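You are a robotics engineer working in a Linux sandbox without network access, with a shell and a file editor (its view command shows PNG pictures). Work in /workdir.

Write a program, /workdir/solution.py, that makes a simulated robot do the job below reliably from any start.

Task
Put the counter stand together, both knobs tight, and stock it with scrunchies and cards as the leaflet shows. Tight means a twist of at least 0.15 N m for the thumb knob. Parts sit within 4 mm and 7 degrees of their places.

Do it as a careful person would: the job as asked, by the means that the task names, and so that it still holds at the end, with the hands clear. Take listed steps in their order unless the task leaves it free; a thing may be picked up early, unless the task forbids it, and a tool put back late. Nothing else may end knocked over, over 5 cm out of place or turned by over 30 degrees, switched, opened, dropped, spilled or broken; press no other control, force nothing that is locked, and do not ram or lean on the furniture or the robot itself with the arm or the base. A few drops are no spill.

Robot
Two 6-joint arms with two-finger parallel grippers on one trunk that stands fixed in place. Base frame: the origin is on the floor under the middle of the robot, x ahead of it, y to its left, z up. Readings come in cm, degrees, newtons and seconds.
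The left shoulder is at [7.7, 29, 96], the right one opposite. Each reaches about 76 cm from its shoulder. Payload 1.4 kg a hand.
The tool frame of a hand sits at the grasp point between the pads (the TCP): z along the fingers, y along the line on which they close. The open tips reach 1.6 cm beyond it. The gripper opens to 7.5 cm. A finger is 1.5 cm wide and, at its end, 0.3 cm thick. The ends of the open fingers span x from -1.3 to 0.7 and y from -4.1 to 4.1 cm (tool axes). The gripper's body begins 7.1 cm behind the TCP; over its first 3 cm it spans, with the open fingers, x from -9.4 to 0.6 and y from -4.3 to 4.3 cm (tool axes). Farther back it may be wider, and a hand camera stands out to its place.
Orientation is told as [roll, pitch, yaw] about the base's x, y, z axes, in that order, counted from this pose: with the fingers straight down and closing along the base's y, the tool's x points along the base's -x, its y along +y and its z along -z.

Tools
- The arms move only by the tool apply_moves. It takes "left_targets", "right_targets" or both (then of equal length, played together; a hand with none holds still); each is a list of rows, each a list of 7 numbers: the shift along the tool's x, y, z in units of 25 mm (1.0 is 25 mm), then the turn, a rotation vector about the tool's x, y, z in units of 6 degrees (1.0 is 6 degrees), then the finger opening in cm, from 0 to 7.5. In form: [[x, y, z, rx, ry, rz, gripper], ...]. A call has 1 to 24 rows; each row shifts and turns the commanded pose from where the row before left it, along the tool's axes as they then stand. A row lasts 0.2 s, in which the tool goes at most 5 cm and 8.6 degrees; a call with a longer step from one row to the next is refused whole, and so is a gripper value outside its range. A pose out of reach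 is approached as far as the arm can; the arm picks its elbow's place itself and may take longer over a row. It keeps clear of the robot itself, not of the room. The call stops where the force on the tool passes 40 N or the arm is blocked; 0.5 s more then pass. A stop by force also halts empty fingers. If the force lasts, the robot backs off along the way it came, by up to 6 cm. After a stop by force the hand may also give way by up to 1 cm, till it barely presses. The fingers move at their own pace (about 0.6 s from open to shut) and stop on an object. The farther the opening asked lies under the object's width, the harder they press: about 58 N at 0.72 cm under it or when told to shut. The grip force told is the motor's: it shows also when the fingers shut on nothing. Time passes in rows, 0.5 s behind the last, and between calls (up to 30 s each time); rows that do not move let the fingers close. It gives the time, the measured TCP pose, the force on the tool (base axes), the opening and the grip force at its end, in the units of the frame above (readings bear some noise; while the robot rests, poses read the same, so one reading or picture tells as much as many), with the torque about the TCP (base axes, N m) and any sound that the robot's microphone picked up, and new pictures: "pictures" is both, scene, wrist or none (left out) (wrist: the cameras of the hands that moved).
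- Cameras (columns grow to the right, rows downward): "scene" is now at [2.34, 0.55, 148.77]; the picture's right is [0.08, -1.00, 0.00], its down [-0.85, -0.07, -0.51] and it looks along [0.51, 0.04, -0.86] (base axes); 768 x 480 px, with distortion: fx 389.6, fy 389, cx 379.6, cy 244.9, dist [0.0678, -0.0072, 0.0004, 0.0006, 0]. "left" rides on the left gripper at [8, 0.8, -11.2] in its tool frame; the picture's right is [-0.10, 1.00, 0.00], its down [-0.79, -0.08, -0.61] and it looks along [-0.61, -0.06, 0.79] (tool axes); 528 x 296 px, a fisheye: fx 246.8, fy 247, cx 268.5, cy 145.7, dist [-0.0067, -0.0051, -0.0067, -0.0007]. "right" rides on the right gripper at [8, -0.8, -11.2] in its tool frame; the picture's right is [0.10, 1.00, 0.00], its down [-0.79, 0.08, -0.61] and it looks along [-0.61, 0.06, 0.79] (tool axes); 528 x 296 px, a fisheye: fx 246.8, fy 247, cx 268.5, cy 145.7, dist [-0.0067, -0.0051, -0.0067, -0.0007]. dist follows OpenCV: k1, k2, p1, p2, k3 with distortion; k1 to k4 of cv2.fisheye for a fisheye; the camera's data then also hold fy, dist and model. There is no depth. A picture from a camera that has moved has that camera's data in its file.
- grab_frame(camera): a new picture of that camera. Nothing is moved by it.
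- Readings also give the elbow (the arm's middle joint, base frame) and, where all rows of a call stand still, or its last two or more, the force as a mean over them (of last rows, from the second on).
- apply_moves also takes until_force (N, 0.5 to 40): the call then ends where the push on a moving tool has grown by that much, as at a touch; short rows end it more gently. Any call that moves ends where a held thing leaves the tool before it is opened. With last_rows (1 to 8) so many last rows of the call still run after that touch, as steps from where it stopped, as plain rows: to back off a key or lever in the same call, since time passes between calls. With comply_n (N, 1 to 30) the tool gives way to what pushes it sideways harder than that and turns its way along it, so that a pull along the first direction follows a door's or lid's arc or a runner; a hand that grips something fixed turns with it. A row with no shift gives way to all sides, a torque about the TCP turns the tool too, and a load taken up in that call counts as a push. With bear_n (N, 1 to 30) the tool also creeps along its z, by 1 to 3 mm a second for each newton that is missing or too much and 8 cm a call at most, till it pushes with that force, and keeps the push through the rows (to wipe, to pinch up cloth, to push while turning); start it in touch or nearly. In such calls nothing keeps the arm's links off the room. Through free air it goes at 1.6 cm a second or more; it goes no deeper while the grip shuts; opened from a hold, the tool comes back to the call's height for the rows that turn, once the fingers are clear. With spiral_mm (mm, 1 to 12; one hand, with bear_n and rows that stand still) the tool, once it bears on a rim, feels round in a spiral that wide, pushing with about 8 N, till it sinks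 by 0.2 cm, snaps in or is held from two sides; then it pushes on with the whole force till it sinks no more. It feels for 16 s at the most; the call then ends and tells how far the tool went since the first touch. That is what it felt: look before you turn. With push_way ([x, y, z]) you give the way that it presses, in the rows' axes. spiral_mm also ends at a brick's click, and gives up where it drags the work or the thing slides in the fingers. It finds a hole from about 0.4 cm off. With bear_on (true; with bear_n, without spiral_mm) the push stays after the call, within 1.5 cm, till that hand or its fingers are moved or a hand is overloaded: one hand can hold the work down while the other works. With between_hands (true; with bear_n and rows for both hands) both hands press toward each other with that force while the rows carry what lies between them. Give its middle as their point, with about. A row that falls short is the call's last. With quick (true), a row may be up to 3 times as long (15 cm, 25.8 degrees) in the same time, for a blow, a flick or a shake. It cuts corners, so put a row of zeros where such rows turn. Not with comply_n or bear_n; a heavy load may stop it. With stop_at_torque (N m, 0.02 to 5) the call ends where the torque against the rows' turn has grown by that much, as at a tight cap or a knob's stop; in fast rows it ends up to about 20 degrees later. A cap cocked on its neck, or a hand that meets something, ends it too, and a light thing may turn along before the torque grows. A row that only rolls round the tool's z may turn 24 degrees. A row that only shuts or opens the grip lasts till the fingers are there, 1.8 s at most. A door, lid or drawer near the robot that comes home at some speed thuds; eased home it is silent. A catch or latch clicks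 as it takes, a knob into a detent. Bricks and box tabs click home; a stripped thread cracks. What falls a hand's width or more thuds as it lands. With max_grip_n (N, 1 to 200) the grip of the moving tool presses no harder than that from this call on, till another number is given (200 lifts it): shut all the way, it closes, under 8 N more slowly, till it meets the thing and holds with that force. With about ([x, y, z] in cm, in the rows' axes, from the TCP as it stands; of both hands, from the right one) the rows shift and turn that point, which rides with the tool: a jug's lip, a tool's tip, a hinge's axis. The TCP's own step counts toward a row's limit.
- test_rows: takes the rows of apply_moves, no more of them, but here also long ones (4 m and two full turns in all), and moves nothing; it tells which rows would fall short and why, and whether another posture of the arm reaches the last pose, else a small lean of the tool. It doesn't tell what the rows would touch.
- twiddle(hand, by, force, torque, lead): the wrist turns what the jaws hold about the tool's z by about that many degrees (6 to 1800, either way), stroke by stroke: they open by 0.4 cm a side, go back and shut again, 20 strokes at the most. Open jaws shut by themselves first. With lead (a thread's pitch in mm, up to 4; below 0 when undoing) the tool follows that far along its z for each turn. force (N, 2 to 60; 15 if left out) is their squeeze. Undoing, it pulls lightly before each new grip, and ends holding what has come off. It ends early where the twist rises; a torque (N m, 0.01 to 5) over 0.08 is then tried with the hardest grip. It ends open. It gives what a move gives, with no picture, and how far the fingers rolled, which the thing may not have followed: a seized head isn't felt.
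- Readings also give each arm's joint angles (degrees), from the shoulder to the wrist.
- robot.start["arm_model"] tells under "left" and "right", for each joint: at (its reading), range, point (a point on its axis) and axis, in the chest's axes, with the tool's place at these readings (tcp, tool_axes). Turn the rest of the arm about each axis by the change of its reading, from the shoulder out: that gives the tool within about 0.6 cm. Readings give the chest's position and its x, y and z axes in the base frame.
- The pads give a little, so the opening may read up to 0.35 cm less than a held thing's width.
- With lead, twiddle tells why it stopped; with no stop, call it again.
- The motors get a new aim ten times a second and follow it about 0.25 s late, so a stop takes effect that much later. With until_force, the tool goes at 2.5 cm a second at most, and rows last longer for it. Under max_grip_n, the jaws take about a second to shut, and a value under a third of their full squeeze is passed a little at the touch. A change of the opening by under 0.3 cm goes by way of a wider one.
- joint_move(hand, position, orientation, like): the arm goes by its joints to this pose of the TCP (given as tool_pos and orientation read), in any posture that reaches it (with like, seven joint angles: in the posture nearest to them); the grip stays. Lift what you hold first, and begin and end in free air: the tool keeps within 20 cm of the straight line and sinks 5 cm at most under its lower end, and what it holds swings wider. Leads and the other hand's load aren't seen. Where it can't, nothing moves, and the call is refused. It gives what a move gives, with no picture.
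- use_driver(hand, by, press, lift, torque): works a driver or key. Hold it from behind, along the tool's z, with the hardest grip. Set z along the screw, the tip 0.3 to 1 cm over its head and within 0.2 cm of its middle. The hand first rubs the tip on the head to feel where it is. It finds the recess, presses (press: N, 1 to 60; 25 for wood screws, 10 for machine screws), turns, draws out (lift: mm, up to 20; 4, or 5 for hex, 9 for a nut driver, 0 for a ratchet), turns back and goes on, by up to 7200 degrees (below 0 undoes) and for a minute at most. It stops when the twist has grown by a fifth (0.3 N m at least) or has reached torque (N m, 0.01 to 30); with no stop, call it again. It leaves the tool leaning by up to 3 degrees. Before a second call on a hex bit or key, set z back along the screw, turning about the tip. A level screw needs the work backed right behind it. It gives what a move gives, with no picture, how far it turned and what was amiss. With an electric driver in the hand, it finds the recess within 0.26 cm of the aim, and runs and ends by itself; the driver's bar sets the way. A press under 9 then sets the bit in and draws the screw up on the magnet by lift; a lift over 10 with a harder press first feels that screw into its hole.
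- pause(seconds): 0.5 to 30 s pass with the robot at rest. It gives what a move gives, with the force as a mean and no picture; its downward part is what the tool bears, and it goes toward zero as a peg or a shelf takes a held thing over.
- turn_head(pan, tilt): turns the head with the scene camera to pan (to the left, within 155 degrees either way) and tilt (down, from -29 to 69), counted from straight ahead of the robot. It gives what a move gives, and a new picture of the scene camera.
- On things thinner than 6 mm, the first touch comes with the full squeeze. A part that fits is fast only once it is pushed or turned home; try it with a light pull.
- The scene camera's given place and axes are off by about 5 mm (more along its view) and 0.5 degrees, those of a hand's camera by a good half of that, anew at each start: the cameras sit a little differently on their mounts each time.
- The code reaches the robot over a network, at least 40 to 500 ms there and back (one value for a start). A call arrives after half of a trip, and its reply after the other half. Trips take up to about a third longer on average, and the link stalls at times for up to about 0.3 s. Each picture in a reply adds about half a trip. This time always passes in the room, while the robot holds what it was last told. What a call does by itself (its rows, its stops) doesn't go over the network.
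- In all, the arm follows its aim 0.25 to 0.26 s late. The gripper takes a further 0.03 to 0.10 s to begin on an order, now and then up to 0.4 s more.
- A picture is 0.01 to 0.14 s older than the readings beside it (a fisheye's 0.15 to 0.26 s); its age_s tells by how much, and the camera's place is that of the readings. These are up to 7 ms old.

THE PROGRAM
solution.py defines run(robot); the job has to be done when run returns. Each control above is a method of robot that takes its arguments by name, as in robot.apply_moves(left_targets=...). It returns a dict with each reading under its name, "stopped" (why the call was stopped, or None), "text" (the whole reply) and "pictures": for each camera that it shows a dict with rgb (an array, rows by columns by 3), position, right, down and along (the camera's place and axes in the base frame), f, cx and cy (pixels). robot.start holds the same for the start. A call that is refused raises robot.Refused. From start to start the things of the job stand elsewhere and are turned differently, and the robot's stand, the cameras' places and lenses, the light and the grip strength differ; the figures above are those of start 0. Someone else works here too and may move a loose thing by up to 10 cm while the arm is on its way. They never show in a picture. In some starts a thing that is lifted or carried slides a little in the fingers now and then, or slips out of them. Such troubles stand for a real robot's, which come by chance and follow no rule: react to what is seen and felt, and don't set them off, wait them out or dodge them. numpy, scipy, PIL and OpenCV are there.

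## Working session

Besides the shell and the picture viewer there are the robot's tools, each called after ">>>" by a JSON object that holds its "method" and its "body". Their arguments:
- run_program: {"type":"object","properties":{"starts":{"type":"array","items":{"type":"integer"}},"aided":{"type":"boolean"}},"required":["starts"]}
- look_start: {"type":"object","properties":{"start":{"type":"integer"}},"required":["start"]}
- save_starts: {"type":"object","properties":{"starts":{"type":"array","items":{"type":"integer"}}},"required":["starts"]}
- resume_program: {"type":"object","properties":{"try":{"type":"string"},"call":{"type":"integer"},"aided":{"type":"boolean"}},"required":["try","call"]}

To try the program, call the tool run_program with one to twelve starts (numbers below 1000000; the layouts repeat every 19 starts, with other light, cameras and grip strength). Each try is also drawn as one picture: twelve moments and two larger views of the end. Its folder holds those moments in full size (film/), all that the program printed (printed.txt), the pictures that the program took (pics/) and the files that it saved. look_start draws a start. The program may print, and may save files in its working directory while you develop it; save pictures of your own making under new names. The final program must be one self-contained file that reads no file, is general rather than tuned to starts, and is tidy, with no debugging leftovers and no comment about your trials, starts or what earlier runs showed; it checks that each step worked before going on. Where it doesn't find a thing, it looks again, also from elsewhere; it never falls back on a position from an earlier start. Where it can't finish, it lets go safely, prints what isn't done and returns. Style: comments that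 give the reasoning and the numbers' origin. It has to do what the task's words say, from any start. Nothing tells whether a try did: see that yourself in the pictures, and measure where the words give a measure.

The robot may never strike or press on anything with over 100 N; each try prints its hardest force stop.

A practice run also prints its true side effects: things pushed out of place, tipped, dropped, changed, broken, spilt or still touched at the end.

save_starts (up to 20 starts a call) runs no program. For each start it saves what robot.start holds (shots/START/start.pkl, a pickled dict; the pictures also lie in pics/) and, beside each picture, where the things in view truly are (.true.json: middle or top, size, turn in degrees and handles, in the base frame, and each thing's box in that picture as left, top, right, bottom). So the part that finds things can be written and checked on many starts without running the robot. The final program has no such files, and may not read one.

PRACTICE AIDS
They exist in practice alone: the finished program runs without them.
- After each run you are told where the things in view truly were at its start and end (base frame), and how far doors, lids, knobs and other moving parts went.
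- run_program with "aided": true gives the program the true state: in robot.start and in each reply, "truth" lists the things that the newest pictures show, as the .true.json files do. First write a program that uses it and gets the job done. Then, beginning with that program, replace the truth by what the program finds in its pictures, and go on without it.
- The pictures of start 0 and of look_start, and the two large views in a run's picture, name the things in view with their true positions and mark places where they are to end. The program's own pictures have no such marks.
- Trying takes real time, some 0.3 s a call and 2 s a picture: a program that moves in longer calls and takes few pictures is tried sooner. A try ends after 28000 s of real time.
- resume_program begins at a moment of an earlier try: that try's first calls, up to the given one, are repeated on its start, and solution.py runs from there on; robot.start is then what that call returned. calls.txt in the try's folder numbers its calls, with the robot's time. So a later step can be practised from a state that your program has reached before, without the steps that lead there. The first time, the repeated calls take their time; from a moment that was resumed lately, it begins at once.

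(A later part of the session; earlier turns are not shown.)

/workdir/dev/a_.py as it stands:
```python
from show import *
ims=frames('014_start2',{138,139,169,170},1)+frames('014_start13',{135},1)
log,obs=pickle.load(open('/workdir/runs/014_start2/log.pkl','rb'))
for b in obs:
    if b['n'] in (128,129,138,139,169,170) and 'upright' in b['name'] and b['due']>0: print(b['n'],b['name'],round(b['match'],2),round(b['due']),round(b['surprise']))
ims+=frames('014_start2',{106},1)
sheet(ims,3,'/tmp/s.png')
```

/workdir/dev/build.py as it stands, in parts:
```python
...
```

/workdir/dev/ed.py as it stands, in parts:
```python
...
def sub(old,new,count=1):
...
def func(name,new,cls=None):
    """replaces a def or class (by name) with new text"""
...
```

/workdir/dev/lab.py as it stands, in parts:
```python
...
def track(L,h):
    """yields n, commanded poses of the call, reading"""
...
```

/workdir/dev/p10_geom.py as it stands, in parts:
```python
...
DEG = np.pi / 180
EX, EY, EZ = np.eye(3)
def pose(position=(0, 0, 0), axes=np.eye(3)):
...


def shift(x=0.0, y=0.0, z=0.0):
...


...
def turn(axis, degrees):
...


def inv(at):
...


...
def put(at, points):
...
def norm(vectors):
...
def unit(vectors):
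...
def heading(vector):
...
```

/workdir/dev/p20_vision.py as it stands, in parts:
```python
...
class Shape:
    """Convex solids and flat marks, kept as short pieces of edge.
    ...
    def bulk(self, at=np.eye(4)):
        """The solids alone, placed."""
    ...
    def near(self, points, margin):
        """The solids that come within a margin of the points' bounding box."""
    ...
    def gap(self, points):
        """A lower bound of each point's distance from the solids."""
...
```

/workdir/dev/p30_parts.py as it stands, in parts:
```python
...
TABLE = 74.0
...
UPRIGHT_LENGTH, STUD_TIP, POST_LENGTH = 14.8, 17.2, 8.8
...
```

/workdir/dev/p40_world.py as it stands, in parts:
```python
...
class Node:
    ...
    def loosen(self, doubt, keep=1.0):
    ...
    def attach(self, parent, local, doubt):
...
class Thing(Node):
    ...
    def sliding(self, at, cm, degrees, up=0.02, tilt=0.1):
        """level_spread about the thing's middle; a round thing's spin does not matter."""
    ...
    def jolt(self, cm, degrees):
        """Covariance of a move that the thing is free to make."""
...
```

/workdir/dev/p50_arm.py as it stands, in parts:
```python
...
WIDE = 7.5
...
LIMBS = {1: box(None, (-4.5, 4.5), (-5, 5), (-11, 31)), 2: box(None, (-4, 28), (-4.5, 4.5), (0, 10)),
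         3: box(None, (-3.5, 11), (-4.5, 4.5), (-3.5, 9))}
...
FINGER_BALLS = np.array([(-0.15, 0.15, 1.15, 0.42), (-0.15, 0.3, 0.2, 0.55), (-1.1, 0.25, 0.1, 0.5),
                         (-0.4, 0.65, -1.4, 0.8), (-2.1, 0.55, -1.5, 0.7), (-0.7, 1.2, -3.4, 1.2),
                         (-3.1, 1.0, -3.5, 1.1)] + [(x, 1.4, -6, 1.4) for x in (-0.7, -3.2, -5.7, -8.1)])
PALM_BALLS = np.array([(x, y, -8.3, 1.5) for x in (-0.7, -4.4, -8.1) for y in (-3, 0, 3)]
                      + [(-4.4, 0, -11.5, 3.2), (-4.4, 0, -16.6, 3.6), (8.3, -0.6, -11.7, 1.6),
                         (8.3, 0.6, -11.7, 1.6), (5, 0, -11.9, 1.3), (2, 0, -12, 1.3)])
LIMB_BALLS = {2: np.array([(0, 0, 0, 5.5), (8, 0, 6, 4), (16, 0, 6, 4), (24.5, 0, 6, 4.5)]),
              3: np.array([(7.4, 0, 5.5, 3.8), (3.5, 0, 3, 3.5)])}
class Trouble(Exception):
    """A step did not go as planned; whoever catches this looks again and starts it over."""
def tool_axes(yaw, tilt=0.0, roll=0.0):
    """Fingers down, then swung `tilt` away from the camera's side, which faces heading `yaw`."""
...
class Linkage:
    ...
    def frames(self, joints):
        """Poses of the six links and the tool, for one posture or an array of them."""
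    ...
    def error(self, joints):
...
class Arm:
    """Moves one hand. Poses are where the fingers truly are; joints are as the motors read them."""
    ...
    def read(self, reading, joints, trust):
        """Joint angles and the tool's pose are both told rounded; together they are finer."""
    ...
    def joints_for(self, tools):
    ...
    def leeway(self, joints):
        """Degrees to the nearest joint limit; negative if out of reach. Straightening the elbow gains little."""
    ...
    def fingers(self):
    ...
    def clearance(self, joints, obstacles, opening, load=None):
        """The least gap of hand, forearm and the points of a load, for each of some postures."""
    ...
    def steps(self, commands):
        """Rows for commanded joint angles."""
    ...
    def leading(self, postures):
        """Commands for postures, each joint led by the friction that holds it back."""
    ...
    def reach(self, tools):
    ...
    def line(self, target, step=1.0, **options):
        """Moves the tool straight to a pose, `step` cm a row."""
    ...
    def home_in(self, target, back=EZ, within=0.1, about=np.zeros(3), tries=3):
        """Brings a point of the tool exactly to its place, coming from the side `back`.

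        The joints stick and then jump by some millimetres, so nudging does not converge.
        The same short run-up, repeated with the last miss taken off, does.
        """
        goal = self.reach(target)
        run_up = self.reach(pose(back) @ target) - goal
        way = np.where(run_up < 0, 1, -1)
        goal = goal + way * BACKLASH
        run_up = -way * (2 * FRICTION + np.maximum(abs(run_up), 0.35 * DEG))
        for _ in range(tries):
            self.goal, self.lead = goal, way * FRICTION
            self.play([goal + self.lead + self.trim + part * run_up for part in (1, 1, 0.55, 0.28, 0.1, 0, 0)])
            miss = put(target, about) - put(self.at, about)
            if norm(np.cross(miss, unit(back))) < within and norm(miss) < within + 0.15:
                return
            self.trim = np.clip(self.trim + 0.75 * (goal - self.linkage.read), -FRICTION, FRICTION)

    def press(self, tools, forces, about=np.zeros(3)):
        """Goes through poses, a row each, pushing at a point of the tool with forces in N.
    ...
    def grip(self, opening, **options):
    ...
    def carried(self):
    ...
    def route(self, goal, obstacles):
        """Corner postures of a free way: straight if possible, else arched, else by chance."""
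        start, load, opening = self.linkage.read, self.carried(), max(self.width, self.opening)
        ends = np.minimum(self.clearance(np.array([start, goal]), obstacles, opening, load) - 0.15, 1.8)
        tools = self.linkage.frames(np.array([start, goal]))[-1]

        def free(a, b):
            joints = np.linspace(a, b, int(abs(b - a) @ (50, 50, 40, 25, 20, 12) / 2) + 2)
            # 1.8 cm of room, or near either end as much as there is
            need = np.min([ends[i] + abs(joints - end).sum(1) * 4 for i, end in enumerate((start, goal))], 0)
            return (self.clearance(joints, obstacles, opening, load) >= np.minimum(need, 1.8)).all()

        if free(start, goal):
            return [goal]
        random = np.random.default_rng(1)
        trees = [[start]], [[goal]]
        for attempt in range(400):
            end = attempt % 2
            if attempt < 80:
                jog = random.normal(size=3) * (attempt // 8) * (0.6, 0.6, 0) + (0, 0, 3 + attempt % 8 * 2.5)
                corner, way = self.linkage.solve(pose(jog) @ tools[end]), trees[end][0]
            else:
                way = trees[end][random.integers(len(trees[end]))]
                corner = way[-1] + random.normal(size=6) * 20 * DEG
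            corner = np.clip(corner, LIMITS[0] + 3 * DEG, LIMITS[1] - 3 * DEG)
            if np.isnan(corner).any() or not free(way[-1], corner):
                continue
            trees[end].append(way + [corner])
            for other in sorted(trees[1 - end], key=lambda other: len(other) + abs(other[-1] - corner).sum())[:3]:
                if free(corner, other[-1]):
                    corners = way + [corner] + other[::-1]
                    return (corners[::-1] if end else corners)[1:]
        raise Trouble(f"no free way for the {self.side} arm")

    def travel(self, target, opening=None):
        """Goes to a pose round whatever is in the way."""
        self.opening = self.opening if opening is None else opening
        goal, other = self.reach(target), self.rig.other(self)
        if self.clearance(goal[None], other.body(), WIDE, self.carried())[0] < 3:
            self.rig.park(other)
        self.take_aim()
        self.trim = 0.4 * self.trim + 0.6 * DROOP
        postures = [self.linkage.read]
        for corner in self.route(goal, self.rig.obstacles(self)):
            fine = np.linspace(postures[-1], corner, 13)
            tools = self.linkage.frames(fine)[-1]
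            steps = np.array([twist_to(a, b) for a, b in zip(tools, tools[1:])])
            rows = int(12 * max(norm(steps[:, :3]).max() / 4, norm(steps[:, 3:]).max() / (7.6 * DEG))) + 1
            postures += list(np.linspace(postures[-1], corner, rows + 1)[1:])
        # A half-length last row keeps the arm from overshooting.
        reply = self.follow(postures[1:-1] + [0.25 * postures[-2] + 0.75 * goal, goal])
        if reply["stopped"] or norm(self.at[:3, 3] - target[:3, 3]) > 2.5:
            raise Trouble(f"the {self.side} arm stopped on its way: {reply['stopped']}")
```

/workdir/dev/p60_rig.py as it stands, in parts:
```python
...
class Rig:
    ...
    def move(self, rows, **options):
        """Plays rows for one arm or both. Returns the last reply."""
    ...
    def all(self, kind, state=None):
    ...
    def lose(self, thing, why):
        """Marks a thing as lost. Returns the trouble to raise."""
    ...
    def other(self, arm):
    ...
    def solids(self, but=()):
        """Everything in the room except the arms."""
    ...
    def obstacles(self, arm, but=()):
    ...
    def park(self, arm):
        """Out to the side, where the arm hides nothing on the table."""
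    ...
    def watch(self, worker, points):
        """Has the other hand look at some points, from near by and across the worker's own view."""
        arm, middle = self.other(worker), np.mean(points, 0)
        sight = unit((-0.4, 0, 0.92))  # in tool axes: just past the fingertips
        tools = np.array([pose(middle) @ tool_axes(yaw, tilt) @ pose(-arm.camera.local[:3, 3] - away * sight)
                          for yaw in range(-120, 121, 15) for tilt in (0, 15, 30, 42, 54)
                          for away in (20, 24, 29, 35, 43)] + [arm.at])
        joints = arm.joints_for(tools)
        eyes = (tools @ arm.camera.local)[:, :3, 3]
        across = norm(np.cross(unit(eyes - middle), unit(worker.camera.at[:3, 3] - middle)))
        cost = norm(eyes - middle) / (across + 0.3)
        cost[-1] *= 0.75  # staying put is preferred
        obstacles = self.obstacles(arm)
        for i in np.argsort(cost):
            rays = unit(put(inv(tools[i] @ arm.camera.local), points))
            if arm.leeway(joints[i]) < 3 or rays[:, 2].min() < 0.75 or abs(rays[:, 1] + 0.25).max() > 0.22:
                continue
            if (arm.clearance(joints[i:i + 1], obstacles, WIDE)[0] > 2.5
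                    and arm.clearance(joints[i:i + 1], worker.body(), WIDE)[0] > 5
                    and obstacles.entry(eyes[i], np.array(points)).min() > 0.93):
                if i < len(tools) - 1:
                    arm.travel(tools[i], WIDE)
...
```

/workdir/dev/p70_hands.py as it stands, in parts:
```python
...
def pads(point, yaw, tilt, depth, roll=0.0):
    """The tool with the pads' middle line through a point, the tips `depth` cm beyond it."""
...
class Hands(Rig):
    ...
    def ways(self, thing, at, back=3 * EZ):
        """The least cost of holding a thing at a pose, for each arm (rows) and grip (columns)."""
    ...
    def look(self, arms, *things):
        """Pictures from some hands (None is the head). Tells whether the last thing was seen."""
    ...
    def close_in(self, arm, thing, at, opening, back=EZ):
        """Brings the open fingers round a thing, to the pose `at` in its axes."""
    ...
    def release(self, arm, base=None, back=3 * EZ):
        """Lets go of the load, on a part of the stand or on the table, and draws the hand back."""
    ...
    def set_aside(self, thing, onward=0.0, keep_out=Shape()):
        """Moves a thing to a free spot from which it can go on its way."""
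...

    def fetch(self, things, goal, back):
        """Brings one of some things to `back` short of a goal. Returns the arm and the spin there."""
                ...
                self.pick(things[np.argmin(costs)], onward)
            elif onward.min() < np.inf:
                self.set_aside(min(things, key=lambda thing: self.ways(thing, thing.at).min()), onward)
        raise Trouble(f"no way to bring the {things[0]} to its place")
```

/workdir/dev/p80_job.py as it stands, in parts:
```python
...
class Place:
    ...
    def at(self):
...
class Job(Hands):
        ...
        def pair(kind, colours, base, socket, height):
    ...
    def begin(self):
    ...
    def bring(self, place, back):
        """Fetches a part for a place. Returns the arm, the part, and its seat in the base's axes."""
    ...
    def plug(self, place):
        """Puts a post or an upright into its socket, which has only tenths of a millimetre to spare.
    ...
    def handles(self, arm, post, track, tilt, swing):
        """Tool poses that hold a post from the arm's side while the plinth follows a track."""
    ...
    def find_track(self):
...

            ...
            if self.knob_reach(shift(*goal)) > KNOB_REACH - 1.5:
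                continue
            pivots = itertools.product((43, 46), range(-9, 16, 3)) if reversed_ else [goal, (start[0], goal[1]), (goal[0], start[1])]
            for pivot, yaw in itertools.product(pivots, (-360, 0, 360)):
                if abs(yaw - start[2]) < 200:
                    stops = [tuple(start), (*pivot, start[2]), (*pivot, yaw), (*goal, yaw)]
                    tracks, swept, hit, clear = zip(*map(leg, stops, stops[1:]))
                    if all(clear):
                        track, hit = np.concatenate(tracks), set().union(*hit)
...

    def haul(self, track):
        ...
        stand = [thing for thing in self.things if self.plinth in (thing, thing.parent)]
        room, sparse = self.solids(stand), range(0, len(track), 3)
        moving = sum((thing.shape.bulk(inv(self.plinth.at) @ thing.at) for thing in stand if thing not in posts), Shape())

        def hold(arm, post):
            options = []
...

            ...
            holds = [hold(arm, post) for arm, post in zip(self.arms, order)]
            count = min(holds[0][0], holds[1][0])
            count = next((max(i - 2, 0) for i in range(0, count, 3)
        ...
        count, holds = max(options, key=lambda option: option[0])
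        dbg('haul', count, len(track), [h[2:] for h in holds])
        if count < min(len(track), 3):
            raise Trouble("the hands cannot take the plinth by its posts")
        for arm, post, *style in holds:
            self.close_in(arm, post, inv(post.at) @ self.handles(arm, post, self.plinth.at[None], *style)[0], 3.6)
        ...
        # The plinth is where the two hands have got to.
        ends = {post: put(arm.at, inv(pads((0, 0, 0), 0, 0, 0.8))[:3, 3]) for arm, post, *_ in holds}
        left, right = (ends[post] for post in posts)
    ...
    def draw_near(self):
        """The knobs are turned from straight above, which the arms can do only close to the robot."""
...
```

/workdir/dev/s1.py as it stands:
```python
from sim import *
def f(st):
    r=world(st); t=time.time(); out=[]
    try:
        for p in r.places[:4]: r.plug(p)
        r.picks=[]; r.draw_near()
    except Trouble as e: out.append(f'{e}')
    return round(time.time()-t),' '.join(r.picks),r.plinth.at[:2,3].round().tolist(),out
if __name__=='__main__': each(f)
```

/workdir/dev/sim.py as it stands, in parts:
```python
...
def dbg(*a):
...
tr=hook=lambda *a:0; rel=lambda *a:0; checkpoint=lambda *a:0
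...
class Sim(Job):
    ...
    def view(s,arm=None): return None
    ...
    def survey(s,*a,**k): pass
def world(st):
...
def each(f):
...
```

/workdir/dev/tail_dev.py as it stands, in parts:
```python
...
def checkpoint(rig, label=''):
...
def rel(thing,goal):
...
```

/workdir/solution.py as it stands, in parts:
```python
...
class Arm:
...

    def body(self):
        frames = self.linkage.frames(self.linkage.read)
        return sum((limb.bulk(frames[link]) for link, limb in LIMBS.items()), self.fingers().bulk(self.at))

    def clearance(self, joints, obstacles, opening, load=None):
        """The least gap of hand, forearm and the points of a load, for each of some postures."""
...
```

```bash
cd /workdir/dev; export OMP_NUM_THREADS=1; sed -i "s/            count = min(holds\[0\]\[0\], holds\[1\]\[0\])/            count = min(holds[0][0], holds[1][0])\n            dbg('holds', [(h[0], h[4:6]) for h in holds])/" p80_job.py; for s in 9 0 10; do V=1 python3 s1.py $s 2>&1 | grep -e hold -e haul | sed 's/np.int64//g' | cut -c1-150; done
cat > /tmp/a.py <<'EOF'
from sim import *
r=world(7)
for p in r.places[:4]: r.plug(p)
o=Arm.route
def route(s,goal,obs):
    print(s.clearance(np.array([s.linkage.read,goal]),obs,3,s.carried()),s.linkage.read/DEG,goal/DEG,s.at[:3,3],s.linkage.frames(goal)[-1][:3,3],r.other(s).at[:3,3]); return o(s,goal,obs)
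Arm.route=route
try: r.draw_near()
except Trouble: pass
EOF
cp /tmp/a.py a_.py; python3 a_.py
```

```text
    holds [((35), (40, 0)), ((35), (40, 0))]
    holds [((35), (60, 0)), ((0), (20, 0))]
    haul 28 35 [(40, 0), (40, 0)]
    hauled [41.16  3.93] 3.919848381977942 [41.16  3.93] 3.9065009605244394 79.76603791706367 79.76227170944118
    holds [((7), (40, 0)), ((7), (40, 0))]
    holds [((7), (20, 0)), ((7), (40, 0))]
    haul 1 7 [(40, 0), (40, 0)]
    holds [((0), (20, 0)), ((0), (20, 0))]
    holds [((42), (40, -25)), ((39), (20, 0))]
    haul 39 104 [(40, -25), (20, 0)]
    hauled [43.04 -5.99] 136.99322894510644 [43. -6.] 136.83483096658867 79.77738674529024 79.8500945844851
    holds [((3), (30, 25)), ((0), (20, 0))]
    holds [((6), (40, -25)), ((48), (40, 25))]
    haul 6 66 [(40, -25), (40, 25)]
    hauled [43.06 -5.98] 124.76957823479097 [43. -6.] 124.53929904100583 79.78579505037563 79.85273292137869
    holds [((21), (20, 25)), ((61), (50, 25))]
    holds [((0), (20, 0)), ((45), (40, 25))]
    haul 0 61 [(20, 25), (50, 25)]
    holds [((0), (20, 0)), ((0), (20, 0))]
    holds [((33), (20, -25)), ((33), (40, 0))]
    haul 33 91 [(20, -25), (40, 0)]
    hauled [43.05  3.01] 134.71203676442414 [43.  3.] 134.46782811872254 79.76752564300477 79.84287810909973
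    holds [((27), (10, 0)), ((0), (20, 0))]
    holds [((3), (20, 0)), ((45), (40, 25))]
    haul 3 59 [(20, 0), (40, 25)]
    hauled [43.04  3.02] 129.9317964008241 [43.  3.] 129.72270206944546 79.77262533485843 79.84336891918875
    holds [((27), (10, 0)), ((0), (20, 0))]
    holds [((0), (20, 0)), ((48), (50, 25))]
    haul 0 57 [(10, 0), (20, 0)]
[ 9.8 12.1] [-26.81  36.29  11.65 -11.71 -14.95  10.6 ] [ 42.05  -7.28  11.95  72.98 -20.61  59.98] [53.35  2.41 85.33] [ 27.29  46.12 101.96] [ 64.19 -12.03  85.76]
[1.77 1.73] [ 20.95  54.53  16.36 -72.21 -13.36   0.4 ] [ 29.64  56.12 -27.1   60.32   0.43 -59.57] [ 64.19 -12.03  85.76] [ 48.06 -10.29  80.  ] [ 27.05  45.96 101.98]
```

```bash
cd /workdir/dev; python3 - <<'EOF'
from ed import *
func('clearance','''
    def balls(self, joints, opening, load=None):
        """Middles, for each of some postures, and radii of the balls of hand and forearm and a load's points."""
        frames = self.linkage.lean @ self.linkage.frames(joints + self.linkage.error(joints))
        hand = [PALM_BALLS] + [(FINGER_BALLS + (0, opening / 2, 0, 0)) * (1, side, 1, 1) for side in (-1, 1)]
        if load is not None:
            hand.append(np.c_[load, np.zeros(len(load))])
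        groups = [(frames[-1] @ self.mount.local, np.concatenate(hand))]
        groups += [(frames[link], balls) for link, balls in LIMB_BALLS.items()]
        return (np.concatenate([balls[:, :3] @ at[:, :3, :3].transpose(0, 2, 1) + at[:, None, :3, 3]
                                for at, balls in groups], 1), np.concatenate([balls[:, 3] for _, balls in groups]))

    def clearance(self, joints, obstacles, opening, load=None):
        """The least gap to obstacles, the table and the arm's own base, for each of some postures."""
        points, radii = self.balls(joints, opening, load)
        points = points.reshape(-1, 3)
        gaps = np.minimum(obstacles.near(points, 8).gap(points), points[:, 2] - TABLE)
        gaps = np.minimum(gaps, np.maximum(norm(points[:, :2] - self.linkage.base[:2, 3]) - 8, points[:, 2] - 102))
        return (gaps.reshape(len(joints), -1) - radii).min(1)

    def apart(self, joints, others=None):
        """The least gap to the other arm, for each of some postures of this one or of both."""
        other = self.rig.other(self)
        mine, radii = self.balls(joints, WIDE, self.carried())
        its, its_radii = other.balls(other.linkage.read[None] if others is None else others, WIDE, other.carried())
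        return (norm(mine[:, :, None] - its[:, None]) - radii[:, None] - its_radii).min((1, 2))
''')
func('body','''
    def body(self):
        frames = self.linkage.frames(self.linkage.read)
        return sum((limb.bulk(frames[link]) for link, limb in LIMBS.items()), self.fingers().bulk(self.at))
''')
sub('''        goal, other = self.reach(target), self.rig.other(self)
        if self.clearance(goal[None], other.body(), WIDE, self.carried())[0] < 3:
            self.rig.park(other)
''','''        goal = self.reach(target)
        if self.apart(goal[None])[0] < 4:
            self.rig.park(self.rig.other(self))
''')
sub('and arm.clearance(joints[i:i + 1], worker.body(), WIDE)[0] > 5','and arm.apart(joints[i:i + 1])[0] > 7')
sub('''        def free(a, b):''','''        def free(a, b, margin):''')
sub('''            # 1.8 cm of room, or near either end as much as there is
''','''            # Near either end, as much room as there is at that end will do.
''')
sub('np.minimum(need, 1.8)).all()','np.minimum(need, margin)).all()')
sub('ends = np.minimum(self.clearance(np.array([start, goal]), obstacles, opening, load) - 0.15, 1.8)','ends = self.clearance(np.array([start, goal]), obstacles, opening, load) - 0.15')
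sub('if free(start, goal):','if free(start, goal, 1.8):')
sub('''            end = attempt % 2
            if attempt < 80:
                jog = random.normal(size=3) * (attempt // 8) * (0.6, 0.6, 0) + (0, 0, 3 + attempt % 8 * 2.5)''','''            end, margin = attempt % 2, 1.8 - 0.4 * (attempt // 200)
            if attempt % 200 < 80:
                jog = random.normal(size=3) * (attempt % 200 // 8) * (0.6, 0.6, 0) + (0, 0, 3 + attempt % 8 * 2.5)''')
sub('for attempt in range(400):','for attempt in range(800):')
sub('not free(way[-1], corner):','not free(way[-1], corner, margin):')
sub('if free(corner, other[-1]):','if free(corner, other[-1], margin):')
s=open('p80_job.py').read()
a=s.index('        def hold(arm, post):'); b=s.index("        dbg('haul', count")
s=s[:a]+'''        def holds(arm, post):
            """The best ways for an arm to hold a post: (poses that it lasts, ease, arm, post, style, joints)."""
            options = []
            for style in itertools.product(range(-10, 61, 10), range(-60, 61, 20)):
                tools = self.handles(arm, post, track, *style)
                joints = arm.joints_for(np.array([tools, shift(z=5) @ tools]))
                fine = (arm.leeway(joints).min(0) > 2).cumprod().astype(bool)
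                if fine.any():
                    points, radii = arm.balls(joints[0, fine], 3.6)
                    points = np.concatenate([put(inv(at), some) for at, some in zip(track, points)])
                    gaps = (carried.gap(points).reshape(-1, len(radii)) - radii).min(1)
                    fine[fine] = np.minimum(gaps, arm.clearance(joints[0, fine], room, 3.6)) > 1
                options.append((fine.cumprod().sum(), -abs(style[0] - 25) - abs(style[1]), arm, post, style, joints[0]))
            return sorted(options, key=lambda option: option[:2])[-15:]

        options = []
        for order in (posts, posts[::-1]):
            for a, b in itertools.product(*map(holds, self.arms, order)):
                count = min(a[0], b[0])
                count = count and (self.left.apart(a[-1][:count], b[-1][:count]) > 6).cumprod().sum()
                options.append((count, a[1] + b[1], [a[2:5], b[2:5]]))
        count, _, grips = max(options, key=lambda option: option[:2])
'''+s[b:]
s=s.replace("[h[2:] for h in holds]","[h[2:] for h in grips]").replace('arm, post, *style in holds','arm, post, style in grips').replace('arm, post, *_ in holds','arm, post, _ in grips')
s=s.replace("room, sparse = self.solids(stand), range(0, len(track), 3)\n        moving =","room = self.solids(stand)\n        carried =")
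open('p80_job.py','w').write(s)
EOF
export OMP_NUM_THREADS=1; python3 s1.py 2>&1 | tail -22
```

```text
0 (11, 'raR knL poL poR poL poR', [43.0, -6.0], ['the hands cannot take the plinth by its posts'])
1 (7, 'raR scL knR poL poR', [40.0, 2.0], [])
2 (6, 'raR knL poL poR', [40.0, 2.0], [])
3 (6, 'raR poL poR', [40.0, 2.0], [])
4 (5, 'raR poL poR', [40.0, 2.0], [])
5 (6, 'raR poL poR', [40.0, 2.0], [])
6 (5, 'raR poL poR', [38.0, 4.0], [])
7 (7, 'raR poL poR', [40.0, 2.0], [])
8 (6, 'raR knR poL poR', [40.0, 2.0], [])
9 (5, 'raR scL poL poR', [38.0, 4.0], [])
10 (8, 'raR knR poL poR poL poR', [43.0, 3.0], ['the hands cannot take the plinth by its posts'])
11 (4, 'raR poL poR', [40.0, 2.0], [])
12 (4, 'raR knL poL poR', [40.0, 2.0], [])
13 (4, 'raL poL poR', [38.0, 4.0], [])
14 (4, 'raR poL poR', [38.0, 4.0], [])
15 (5, 'raR scL knR knR poL poR', [38.0, 4.0], [])
16 (6, 'raR scL poL poR', [40.0, 2.0], [])
17 (4, 'raR poL poR', [36.0, 6.0], [])
18 (5, 'raR knL poL poR', [40.0, 2.0], [])
```

```bash
cd /workdir/dev; cat > a_.py <<'EOF'
from sim import *
r=world(10)
for p in r.places[:4]: r.plug(p)
posts=[p.thing for p in r.places[:2]]
carried=sum((t.shape.bulk(inv(r.plinth.at)@t.at) for t in [r.plinth]+r.all('upright')),Shape())
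for piv in ((43,3),(47,3),(50,0)):
  print(piv)
  yaws=np.arange(180,-1,-10); track=np.array([shift(*piv,TABLE)@turn(EZ,y) for y in yaws])
  for arm,post in ((r.left,posts[1]),(r.right,posts[0]),(r.left,posts[0]),(r.right,posts[1])):
    n=np.zeros((2,len(track)),int)
    for style in itertools.product(range(-10, 61, 10), range(-60, 61, 20)):
        tools=r.handles(arm,post,track,*style); j=arm.joints_for(np.array([tools,shift(z=5)@tools])); ok=arm.leeway(j).min(0)>2; n[0]+=ok
        for i in np.flatnonzero(ok): n[1,i]+=arm.clearance(j[0,i:i+1],carried.bulk(track[i])+r.room,3.6)[0]>1
    print('  ',arm.side[0],posts.index(post),' '.join(f'{a}/{b}' for a,b in n.T))
EOF
python3 a_.py
```

```text
(43, 3)
   l 1 56/29 53/21 51/23 42/14 35/11 31/8 26/3 22/2 17/0 13/0 13/0 13/0 12/0 13/2 13/2 13/3 17/7 22/10 26/14
   r 0 56/28 56/32 56/32 55/33 53/23 53/18 53/14 53/10 55/13 56/13 56/15 55/21 51/16 44/19 35/10 31/15 25/13 18/10 13/6
   l 0 20/1 24/2 31/4 35/12 42/5 48/9 53/11 56/13 56/13 55/18 53/16 52/18 50/19 50/13 50/11 50/11 52/24 55/32 56/32
   r 1 11/0 8/0 8/0 8/0 6/0 7/1 8/1 8/1 8/3 13/5 15/8 22/11 26/15 33/20 42/24 46/30 53/32 56/34 56/33
(47, 3)
   l 1 53/22 46/17 42/16 35/10 26/7 22/3 17/1 13/0 11/0 8/0 8/0 8/0 8/0 8/1 8/1 8/2 13/5 13/5 18/11
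   r 0 51/25 55/27 56/31 56/34 56/33 56/32 56/20 56/16 56/16 56/17 56/22 51/21 46/18 42/19 33/15 26/16 20/14 13/8 11/6
   l 0 13/0 18/1 24/5 31/8 35/10 42/16 51/14 53/17 56/19 56/21 56/19 53/16 53/18 53/16 53/17 53/22 56/28 56/33 56/35
   r 1 8/0 4/0 3/0 3/0 3/0 3/0 3/0 3/0 4/1 8/3 8/3 13/8 18/10 24/16 33/20 35/26 44/27 51/35 56/33
(50, 0)
   l 1 46/23 42/17 33/14 26/7 18/4 13/2 9/0 8/0 4/0 3/0 3/0 1/0 1/0 1/0 3/0 3/1 4/1 8/3 11/7
   r 0 46/23 51/22 56/33 56/32 56/32 56/35 56/30 56/23 56/14 56/19 56/23 53/21 49/28 42/25 35/24 26/15 22/16 13/8 11/7
   l 0 8/0 11/0 13/2 20/4 26/9 33/13 42/15 46/18 53/21 56/24 56/22 56/20 56/27 56/30 56/25 56/23 56/28 56/34 53/32
   r 1 8/0 4/0 3/0 3/0 1/0 1/0 1/0 3/0 3/0 4/0 8/0 11/5 13/8 22/16 26/15 33/22 42/25 46/31 53/32
```

```bash
cd /workdir/dev; python3 - <<'EOF'
from ed import *
func('handles','''
    def handles(self, arm, peg, track, tilt, swing):
        """Tool poses that hold a peg while the plinth follows a track. A post may turn in the fingers."""
        pegs = track @ peg.local
        if not peg.round:
            return pegs @ pads((0, 0, 9), swing, tilt, 0.8)
        points = (pegs @ shift(z=5))[:, :3, 3]
        return np.array([pads(point, heading(point - arm.linkage.base[:3, 3]) + swing, tilt, 0.8) for point in points])
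''')
func('haul','''
    def holds(self, arm, pegs, track):
        """The best ways for an arm to hold one of some pegs: (poses that it lasts, ease, joints, how)."""
        stand = [thing for thing in self.things if self.plinth in (thing, thing.parent)]
        room, options = self.solids(stand), []
        for peg in pegs:
            rest = sum((thing.shape.bulk(inv(self.plinth.at) @ thing.at) for thing in stand if thing is not peg), Shape())
            styles = (range(-10, 61, 10), range(-60, 61, 20)) if peg.round else (range(40, 71, 10), range(0, 360, 90))
            for tilt, swing in itertools.product(*styles):
                tools = self.handles(arm, peg, track, tilt, swing)
                joints = arm.joints_for(np.array([tools, tools @ shift(z=-4)]))
                fine = (arm.leeway(joints).min(0) > 2).cumprod().astype(bool)
                if fine.any():
                    points, radii = arm.balls(joints[0, fine], 3.6)
                    gaps = rest.gap(np.concatenate([put(inv(at), some) for at, some in zip(track, points)]))
                    gaps = (gaps.reshape(-1, len(radii)) - radii).min(1)
                    fine[fine] = np.minimum(gaps, arm.clearance(joints[0, fine], room, 3.6)) > 1
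                ease = -abs(tilt - 25) - (abs(swing) if peg.round else 100)
                options.append((fine.cumprod().sum(), ease, joints[0], (arm, peg, tilt, swing)))
        return sorted(options, key=lambda option: option[:2])[-20:]

    def haul(self, track):
        """Slides the plinth along a track, a hand on a peg at either end, as far as one hold allows."""
        ends = [[place.thing for place in self.places[side:4:2]] for side in (0, 1)]
        options = []
        for order in (ends, ends[::-1]):
            for a, b in itertools.product(*(self.holds(arm, pegs, track) for arm, pegs in zip(self.arms, order))):
                count = min(a[0], b[0])
                count = count and (self.left.apart(a[2][:count], b[2][:count]) > 5).cumprod().sum()
                options.append((count, a[1] + b[1], (a[3], b[3])))
        count, _, grips = max(options, key=lambda option: option[0] + option[1] / 20 + 10 * (option[0] == len(track)))
        dbg('haul', count, len(track), [(h[1].kind, h[2:]) for h in grips])
        if count < min(len(track), 3):
            raise Trouble("the hands cannot take the plinth by its pegs")
        for arm, peg, *style in grips:
            tool = self.handles(arm, peg, self.plinth.at[None], *style)[0]
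            self.close_in(arm, peg, inv(peg.at) @ tool, 3.6, -tool[:3, 2])
        for arm in self.arms:
            arm.grip(0, max_grip_n=8)  # lightly, so that the pegs can turn between the pads
        self.move({arm: arm.steps(arm.leading(arm.reach(self.handles(arm, peg, track[:count], *style))))
                   for arm, peg, *style in grips})
        lag = sum(norm((self.handles(arm, peg, track[:count], *style) - arm.at)[:, :3, 3]) for arm, peg, *style in grips)
        at = track[lag.argmin()]
        dbg('hauled', lag.argmin(), lag.min(), at[:2, 3], heading(at[:, 0]))
        self.plinth.attach(None, at, self.plinth.sliding(at, 0.7, 2))
        for arm in self.arms:
            arm.press([arm.at] * 2, 0 * EZ)
            arm.grip(3.6)
        for arm in self.arms:
            arm.line(arm.at @ shift(z=-4))
        if not self.look(self.arms, self.plinth):
            raise self.lose(self.plinth, "did not follow the hands")
        dbg('seen', self.plinth.at[:2, 3], heading(self.plinth.at[:, 0]), tr('plinth'), tr('post'))
''')
EOF
export OMP_NUM_THREADS=1;  for s in 0 10; do V=1 python3 s1.py $s 2>&1 | grep -e "^$s" -e haul | sed 's/np.int64//g' | cut -c1-150; done
```

```text
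    haul 61 104 [('upright', (60, 0)), ('upright', (40, 90))]
    hauled 60 0.2779343420233922 [43. -6.] 82.10089857995321
    haul 44 44 [('post', (50, -20)), ('post', (50, 20))]
    hauled 43 0.19719511226444142 [38.  0.] 0.0
0 (8, 'raR knL upL upR poL poR', [38.0, 0.0], [])
    haul 53 91 [('upright', (60, 0)), ('upright', (40, 90))]
    hauled 52 0.2826123320589181 [43.  3.] 84.66492881549198
    haul 39 39 [('upright', (40, 90)), ('upright', (50, 180))]
    hauled 38 0.2173463316702871 [40.  2.] 0.0
10 (8, 'raR knR upL upR upL upR', [40.0, 2.0], [])
```

```bash
cd /workdir/dev; python3 - <<'EOF'
from ed import *
sub('''    def fetch(self, things, goal, back):''','''    def rake(self, ring):
        """Draws a scrunchie that is too far to grip nearer, with the shut fingertips in its hole."""
        arm = min(self.arms, key=lambda arm: norm(ring.centre - arm.linkage.base[:3, 3]))
        out, obstacles = unit((ring.centre - arm.linkage.base[:3, 3]) * (1, 1, 0)), self.solids([ring])
        strokes = [put(turn(EZ, aside), -8 * out) for aside in (0, 20, -20, 40, -40)]
        stroke = max(strokes, key=lambda way: min(obstacles.gap(ring.centre + np.outer((0.5, 1), way)).min(), 5))
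        for short, tilt, roll in itertools.product((0.2, 0.6, 1, 1.5, 2), (40, 46, 52, 58), (90, -90)):
            tool = pose(ring.centre - short * out - 0.4 * EZ) @ tool_axes(heading(out), tilt, roll) @ shift(0.15, 0, -1.55)
            joints = arm.joints_for(np.array([tool, shift(z=4) @ tool, pose(stroke) @ tool]))
            if arm.leeway(joints).min() > 1 and arm.clearance(joints, obstacles, 0).min() > -0.1:
                self.close_in(arm, ring, inv(ring.at) @ tool, 0.3)
                arm.line(pose(stroke) @ arm.at, 0.5)
                arm.line(shift(z=4) @ arm.at)
                ring.attach(None, pose(0.9 * stroke) @ ring.at, ring.jolt(1.5, 1))
                if not self.look([arm], ring):
                    raise self.lose(ring, "did not come along")
                return
        raise Trouble(f"the {ring} is out of reach")

    def fetch(self, things, goal, back):''')
sub('''            elif onward.min() < np.inf:
                self.set_aside(min(things, key=lambda thing: self.ways(thing, thing.at).min()), onward)
''','''                continue
            cost, thing = min(((self.ways(thing, thing.at, 4 * EZ).min(), thing) for thing in things), key=lambda pair: pair[0])
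            if cost == np.inf and thing.kind == "scrunchie":
                self.rake(thing)
            elif onward.min() < np.inf:
                self.set_aside(thing, onward)
''')
EOF
cat >> p80_job.py <<'EOF'

    def thread(self, place):
        """Lowers a scrunchie over its post, down onto the stack."""
        post = min(self.all("post"), key=lambda post: norm(post.centre - place.at[:3, 3]))
        above = post.local[2, 3] + POST_LENGTH - place.local[2, 3]
        arm, ring, seat = self.bring(place, (above + 2) * EZ)
        ring.loosen(ring.jolt(0.2, 3))
        self.look([arm], post, ring)
        arm.home_in(shift(z=above + 0.6) @ self.plinth.at @ seat @ inv(ring.local), within=0.15)
        self.look([arm], post, ring)
        dbg('ring', rel(ring, self.plinth.at @ seat), arm.width)
        arm.line(shift(z=0.2) @ self.plinth.at @ seat @ inv(ring.local), 0.5)
        dbg('down', rel(ring, self.plinth.at @ seat), arm.width)
        self.release(arm, self.plinth, 4 * EZ)
        ring.attach(self.plinth, seat, ring.sliding(seat, 0.2, 1, 0.1, 2))
        self.plinth.loosen(self.plinth.jolt(0.1, 0.3))
        if not self.look([arm], ring):
            raise self.lose(ring, "is not on its post")
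        dbg('left', rel(ring, self.plinth.at @ seat))
EOF
cat > s1.py <<'EOF'
from sim import *
def f(st):
    r=world(st); t=time.time(); out=[]
    try:
        for p in r.places[:4]: r.plug(p)
        r.draw_near(); r.picks=[]
        for p in r.places[4:10]: r.thread(p)
    except Trouble as e: out.append(f'{e}')
    return round(time.time()-t),' '.join(r.picks),r.plinth.at[:2,3].round().tolist(),out
if __name__=='__main__': each(f)
EOF
export OMP_NUM_THREADS=1; python3 s1.py 2>&1 | tail -22
```

```text
0 (11, 'scL scL scL scL scL scL', [38.0, 0.0], [])
1 (7, 'scL scL scL scL scL scL scL', [40.0, 2.0], [])
2 (8, 'scL scL scL scL scL scL scL scL', [40.0, 2.0], [])
3 (8, 'scL scL scL scL scL scL scL scL', [40.0, 2.0], [])
4 (7, 'scL scL scL scL scL scL', [40.0, 2.0], [])
5 (7, 'scL scL scL scL scL scL', [40.0, 2.0], [])
6 (7, 'scL scL scL scL scL scL', [38.0, 4.0], [])
7 (9, 'scL scL scL scL scL scL', [40.0, 2.0], [])
8 (9, 'scL scL scL scL scL scL', [40.0, 2.0], [])
9 (7, 'scL scL scL scL scL scL scL', [38.0, 4.0], [])
10 (11, 'scL scL scL scL scL scL scL', [40.0, 2.0], [])
11 (7, 'scL scL scL scL scL scL scL', [40.0, 2.0], [])
12 (9, 'scL scL scL scL scL scL', [40.0, 2.0], [])
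13 (8, 'scL scL scL scL scL scL', [38.0, 4.0], [])
14 (9, 'scL scL scL scL scL scL', [38.0, 4.0], [])
15 (10, 'scL scL scL scL scL scL scL scL', [38.0, 4.0], [])
16 (12, 'scL scL scL scL scL scL scL', [40.0, 2.0], [])
17 (10, 'scL scL scL scL scL scL scL', [36.0, 6.0], [])
18 (9, 'scL scL scL scL scL scL scL scL', [40.0, 2.0], [])
```

```bash
cd /workdir/dev; cat > p90_main.py <<'EOF'
    def recover(self):
        """Clears the view and finds every part again, looking from elsewhere for those that are lost."""
        for arm in self.arms:
            if not arm.load and arm.opening == 0:
                arm.grip(min(arm.width + 1.2, WIDE))
            self.park(arm)
        self.survey(self.view())
        for arm, x, y in itertools.product(self.arms, (40, 52), (12, 35)):
            if all(thing.state != "lost" for thing in self.things):
                return
            if not arm.load:
                arm.travel(shift(x - 10, y * arm.sign, 104) @ tool_axes((y - 35) * arm.sign, x - 10), WIDE)
                self.survey(self.view(arm))

    def work(self):
        steps = {"post": self.plug, "upright": self.plug, "scrunchie": self.thread}
        setbacks = {place: 0 for place in self.places}
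        upset = False
        while True:
            place = next((place for place in self.places if not place.filled), None)
            if place is None or place.kind not in steps or setbacks[place] > 3:
                return
            try:
                if upset:
                    upset = False
                    self.recover()
                    continue
                checkpoint(self, place.name)
                if place.kind in ("scrunchie", "rail"):
                    self.draw_near()
                steps[place.kind](place)
            except (Trouble, self.robot.Refused) as trouble:
                dbg('TROUBLE', trouble)
                setbacks[place] += 1
                upset = True


def run(robot):
    job = Job(robot)
    job.begin()
    job.work()
    checkpoint(job, 'end')
EOF
python3 - <<'EOF'
s=open('p80_job.py').read(); m=open('p90_main.py').read()
open('p80_job.py','w').write(s+'\n'+m)
import os; os.remove('p90_main.py')
EOF
./build.py dev
```

```text
1875 lines
```

>>> {"method": "run_program", "body": {"starts": [2,10,15,8], "aided": true}}

```text
start 2: the program ran to its end; ended at 528 s after 315 calls; force stops 0; side effects: none; picture: runs/015_start2/film.png
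truly, at the start (base frame, cm): stand plinth middle [58.5, 2.9, 75.3], turned -91.0 degrees; stand upright middle [34.8, 21.4, 74.8], turned 108.0 degrees; scrunchie post middle [48.4, 18.4, 78.4], turned -80.0 degrees; stand upright middle [42.7, 19.6, 74.8], turned 81.0 degrees; scrunchie post middle [49.3, 8.5, 78.4], turned -81.0 degrees; hook rail middle [43.8, -7.4, 75.3], turned -89.0 degrees; header card middle [56.9, -30.8, 77.6], turned -89.0 degrees; hang card middle [48.4, -35.1, 78.8], turned -89.0 degrees; hang card middle [41.6, -26.9, 78.8], turned -89.0 degrees; hang card middle [41.8, -35.3, 78.8], turned -89.0 degrees; hang card middle [48.2, -26.7, 78.8], turned -89.0 degrees; stand scrunchie middle [56.2, 52.5, 74.7], turned -40.0 degrees; stand scrunchie middle [38.3, 36.2, 74.7], turned -157.0 degrees; stand scrunchie middle [71.6, 34.3, 74.7], turned -112.0 degrees; stand scrunchie middle [46.5, 48.5, 74.7], turned -1.0 degrees; stand scrunchie middle [73.7, 47.8, 74.7], turned -117.0 degrees
truly, at the end (base frame, cm): stand plinth middle [42.0, 1.9, 75.3], turned -90.0 degrees; stand upright middle [44.9, 13.3, 83.4], turned 0.0 degrees; scrunchie post middle [40.4, 19.4, 79.2], turned -91.0 degrees; stand upright middle [44.8, -9.7, 83.4], turned 0.0 degrees; scrunchie post middle [40.3, -15.9, 79.2], turned -101.0 degrees; hook rail middle [48.9, -48.8, 75.3], turned 0.0 degrees; header card middle [56.9, -30.8, 77.6], turned -89.0 degrees; hang card middle [48.4, -35.1, 78.8], turned -89.0 degrees; hang card middle [41.6, -26.9, 78.8], turned -89.0 degrees; hang card middle [41.8, -35.3, 78.8], turned -89.0 degrees; hang card middle [48.2, -26.7, 78.8], turned -89.0 degrees; stand scrunchie middle [40.7, 19.3, 77.3], turned -87.0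 degrees; stand scrunchie middle [40.5, 19.4, 78.7], turned 155.0 degrees; stand scrunchie middle [40.5, -16.1, 80.1], turned -157.0 degrees; stand scrunchie middle [40.5, -15.9, 77.3], turned -63.0 degrees; stand scrunchie middle [40.6, -16.0, 78.7], turned -148.0 degrees

start 10: the program ran to its end; ended at 343 s after 182 calls; force stops 0; side effects: none; picture: runs/015_start10/film.png
truly, at the start (base frame, cm): stand plinth middle [56.3, 2.6, 75.3], turned 85.0 degrees; stand upright middle [31.3, 11.4, 74.8], turned 80.0 degrees; scrunchie post middle [44.1, 21.9, 78.4], turned -100.0 degrees; stand upright middle [39.5, 19.4, 74.8], turned 93.0 degrees; scrunchie post middle [44.1, 14.1, 78.4], turned -119.0 degrees; hook rail middle [41.5, -4.9, 75.3], turned -88.0 degrees; header card middle [53.3, -30.7, 77.6], turned -96.0 degrees; hang card middle [44.3, -34.0, 78.8], turned -96.0 degrees; hang card middle [38.5, -25.0, 78.8], turned -96.0 degrees; hang card middle [37.7, -33.3, 78.8], turned -96.0 degrees; hang card middle [45.1, -25.7, 78.8], turned -96.0 degrees; stand scrunchie middle [67.5, 51.6, 74.7], turned -139.0 degrees; stand scrunchie middle [38.9, 36.6, 74.7], turned 44.0 degrees; stand scrunchie middle [31.2, 51.7, 74.7], turned -85.0 degrees; stand scrunchie middle [54.3, 53.3, 74.7], turned -89.0 degrees; stand scrunchie middle [69.6, 34.1, 74.7], turned -76.0 degrees
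truly, at the end (base frame, cm): stand plinth middle [54.3, 2.8, 75.3], turned 86.0 degrees; stand upright middle [50.7, -8.5, 83.4], turned -4.0 degrees; scrunchie post middle [57.4, 20.2, 79.2], turned -92.0 degrees; stand upright middle [52.4, 14.4, 83.4], turned -4.0 degrees; scrunchie post middle [54.9, -15.0, 79.2], turned -152.0 degrees; hook rail middle [44.4, -48.5, 75.3], turned -178.0 degrees; header card middle [53.3, -30.7, 77.6], turned -96.0 degrees; hang card middle [44.3, -34.0, 78.8], turned -96.0 degrees; hang card middle [38.5, -25.0, 78.8], turned -96.0 degrees; hang card middle [37.7, -33.3, 78.8], turned -96.0 degrees; hang card middle [45.1, -25.7, 78.8], turned -96.0 degrees; stand scrunchie middle [67.5, 51.6, 74.7], turned -139.0 degrees; stand scrunchie middle [38.9, 36.6, 74.7], turned 44.0 degrees; stand scrunchie middle [31.2, 51.7, 74.7], turned -85.0 degrees; stand scrunchie middle [54.3, 53.3, 74.7], turned -89.0 degrees; stand scrunchie middle [69.6, 34.1, 74.7], turned -76.0 degrees

start 15: the program ran to its end; ended at 643 s after 349 calls; force stops 0; side effects: none; picture: runs/015_start15/film.png
truly, at the start (base frame, cm): stand plinth middle [63.8, 13.0, 75.3], turned -88.0 degrees; stand upright middle [36.2, 21.4, 74.8], turned 98.0 degrees; scrunchie post middle [54.3, 25.7, 78.4], turned -59.0 degrees; stand upright middle [44.7, 23.3, 74.8], turned 89.0 degrees; scrunchie post middle [53.0, 9.4, 78.4], turned -87.0 degrees; hook rail middle [42.1, -2.5, 75.3], turned -88.0 degrees; header card middle [68.4, -31.7, 77.6], turned -114.0 degrees; hang card middle [58.8, -31.9, 78.8], turned -114.0 degrees; hang card middle [56.2, -21.5, 78.8], turned -114.0 degrees; hang card middle [52.7, -29.2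, 78.8], turned -114.0 degrees; hang card middle [62.2, -24.3, 78.8], turned -114.0 degrees; stand scrunchie middle [55.3, 43.5, 74.7], turned -65.0 degrees; stand scrunchie middle [37.7, 35.6, 74.7], turned -25.0 degrees; stand scrunchie middle [67.9, 43.6, 74.7], turned 6.0 degrees; stand scrunchie middle [47.8, 52.9, 74.7], turned -53.0 degrees; stand scrunchie middle [74.6, 59.0, 74.7], turned 5.0 degrees
truly, at the end (base frame, cm): stand plinth middle [40.1, 4.2, 75.3], turned -89.0 degrees; stand upright middle [42.7, 15.7, 83.4], turned 1.0 degrees; scrunchie post middle [38.0, 21.7, 79.2], turned -79.0 degrees; stand upright middle [43.1, -7.2, 83.4], turned 1.0 degrees; scrunchie post middle [38.6, -13.4, 79.2], turned -79.0 degrees; hook rail middle [38.6, -36.1, 75.3], turned -90.0 degrees; header card middle [68.4, -31.7, 77.6], turned -114.0 degrees; hang card middle [58.8, -31.9, 78.8], turned -114.0 degrees; hang card middle [56.2, -21.5, 78.8], turned -114.0 degrees; hang card middle [52.7, -29.2, 78.8], turned -114.0 degrees; hang card middle [62.2, -24.3, 78.8], turned -114.0 degrees; stand scrunchie middle [37.9, 21.8, 77.3], turned -108.0 degrees; stand scrunchie middle [37.8, 21.8, 78.7], turned -83.0 degrees; stand scrunchie middle [38.8, -13.3, 80.1], turned -39.0 degrees; stand scrunchie middle [38.7, -13.4, 77.3], turned -142.0 degrees; stand scrunchie middle [38.6, -13.3, 78.7], turned -38.0 degrees

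start 8: the program ran to its end; ended at 541 s after 328 calls; force stops 0; side effects: none; picture: runs/015_start8/film.png
truly, at the start (base frame, cm): stand plinth middle [51.8, -1.0, 75.3], turned -84.0 degrees; stand upright middle [23.3, 12.6, 74.8], turned 91.0 degrees; scrunchie post middle [39.6, 16.7, 78.4], turned -109.0 degrees; stand upright middle [32.9, 13.8, 74.8], turned 96.0 degrees; scrunchie post middle [41.6, 10.0, 78.4], turned -92.0 degrees; hook rail middle [33.3, -10.0, 75.3], turned -90.0 degrees; header card middle [49.6, -36.9, 77.6], turned -103.0 degrees; hang card middle [40.3, -39.1, 78.8], turned -103.0 degrees; hang card middle [35.7, -29.4, 78.8], turned -103.0 degrees; hang card middle [33.8, -37.6, 78.8], turned -103.0 degrees; hang card middle [42.1, -30.9, 78.8], turned -103.0 degrees; stand scrunchie middle [50.5, 44.7, 74.7], turned -4.0 degrees; stand scrunchie middle [29.6, 28.0, 74.7], turned 32.0 degrees; stand scrunchie middle [62.7, 29.0, 74.7], turned 112.0 degrees; stand scrunchie middle [36.1, 47.6, 74.7], turned 64.0 degrees; stand scrunchie middle [67.5, 39.9, 74.7], turned -25.0 degrees
truly, at the end (base frame, cm): stand plinth middle [39.5, 1.8, 75.3], turned -87.0 degrees; stand upright middle [41.8, 13.4, 83.4], turned 2.0 degrees; scrunchie post middle [36.9, 19.3, 79.2], turned -100.0 degrees; stand upright middle [42.9, -9.6, 83.4], turned -88.0 degrees; scrunchie post middle [38.6, -15.7, 79.2], turned -124.0 degrees; hook rail middle [24.5, 2.2, 75.3], turned -90.0 degrees; header card middle [49.6, -36.9, 77.6], turned -103.0 degrees; hang card middle [40.3, -39.1, 78.8], turned -103.0 degrees; hang card middle [35.7, -29.4, 78.8], turned -103.0 degrees; hang card middle [33.8, -37.6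, 78.8], turned -103.0 degrees; hang card middle [42.1, -30.9, 78.8], turned -103.0 degrees; stand scrunchie middle [36.9, 19.1, 77.3], turned -60.0 degrees; stand scrunchie middle [36.9, 19.2, 78.7], turned -32.0 degrees; stand scrunchie middle [38.7, -15.7, 80.1], turned 99.0 degrees; stand scrunchie middle [38.9, -15.6, 77.3], turned 9.0 degrees; stand scrunchie middle [38.7, -15.4, 78.7], turned -36.0 degrees
```

```bash
cd /workdir/runs; grep -e TROUBLE -e '>' -e haul -e "seen \[" 015_*/debug.txt | sed 's/015_start//; s/.debug.txt//' | cut -c1-200; grep -e ring -e down -e '] left' 015_start2/debug.txt | head -9;  grep -c stood 015*/debug.txt; grep -h CHECK 015_start10/debug.txt | tail -4
```

```text
10:[165 301s] haul 50 88 [('upright', (60, 0)), ('upright', (40, 90))]
10:[176 322s] TROUBLE the white upright is not where it was
10:[179 332s] TROUBLE the white upright cannot be moved
10:[180 332s] TROUBLE the white upright cannot be moved
10:[181 332s] TROUBLE the white upright cannot be moved
10:[182 332s] TROUBLE the white upright cannot be moved
15:[189 345s] haul 34 34 [('post', (40, -20)), ('post', (30, 0))]
15:[206 382s] hauled 32 1.75 [38.  4.] 0.0
15:[214 390s] seen [39.07  4.39] 1.12 [([40.1, 4.2, 75.3], [74.0, 76.6], -89.0)] [([38.0, 21.7, 79.2], [74.8, 83.6], -79.0), ([38.6, -13.4, 79.2], [74.8, 83.6], -79.0)]
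15:[329 605s] TROUBLE the white scrunchie is not where it was
2:[164 276s] haul 23 23 [('post', (40, 0)), ('post', (40, 0))]
2:[179 304s] hauled 19 1.14 [40.78  2.05] -0.79
2:[187 311s] seen [41.11  1.99] -0.45 [([42.0, 1.9, 75.3], [74.0, 76.6], -90.0)] [([40.3, 19.5, 79.2], [74.8, 83.6], -90.0), ([40.1, -15.7, 79.2], [74.8, 83.6], -105.0)]
8:[160 259s] haul 19 19 [('post', (40, 0)), ('post', (40, 0))]
8:[175 286s] hauled 16 0.73 [40.  2.] 1.67
8:[183 294s] seen [40.08  1.74] 2.69 [([39.5, 1.8, 75.3], [74.0, 76.6], -87.0)] [([36.9, 19.3, 79.2], [74.8, 83.6], -100.0), ([38.6, -15.8, 79.2], [74.8, 83.6], -121.0)]
8:[235 384s] TROUBLE the pink scrunchie is not where it was
[200 333s] ring [-0.09  0.04  7.38  0.37  0.73 -0.03] 5.59
[201 337s] down [ 0.12 -0.07  0.21 -0.02  0.03  0.22] 5.59
[204 340s] left [ 0.12 -0.09  0.1   0.79 -0.55 -0.  ]
[219 368s] ring [-0.12  0.08  7.28  0.23  0.73 -0.19] 5.6
[220 372s] down [-0.04  0.07  0.23  0.32  0.35 -0.14] 5.6
[223 375s] left [ 0.04  0.09  0.09 -0.04 -0.11 -0.  ]
[237 398s] ring [-0.   -0.04  6.1  -0.02  0.35 -0.27] 5.69
[238 402s] down [-0.01 -0.04  0.24 -0.16  0.48 -0.12] 5.69
[241 405s] left [-0.01  0.01  0.06 -0.11 -0.62 -0.  ]
015_start10/debug.txt:4
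015_start15/debug.txt:4
015_start2/debug.txt:4
015_start8/debug.txt:4
[180 332s] CHECKPOINT left white upright
[181 332s] CHECKPOINT left white upright
[182 332s] CHECKPOINT left white upright
[182 332s] CHECKPOINT end
```

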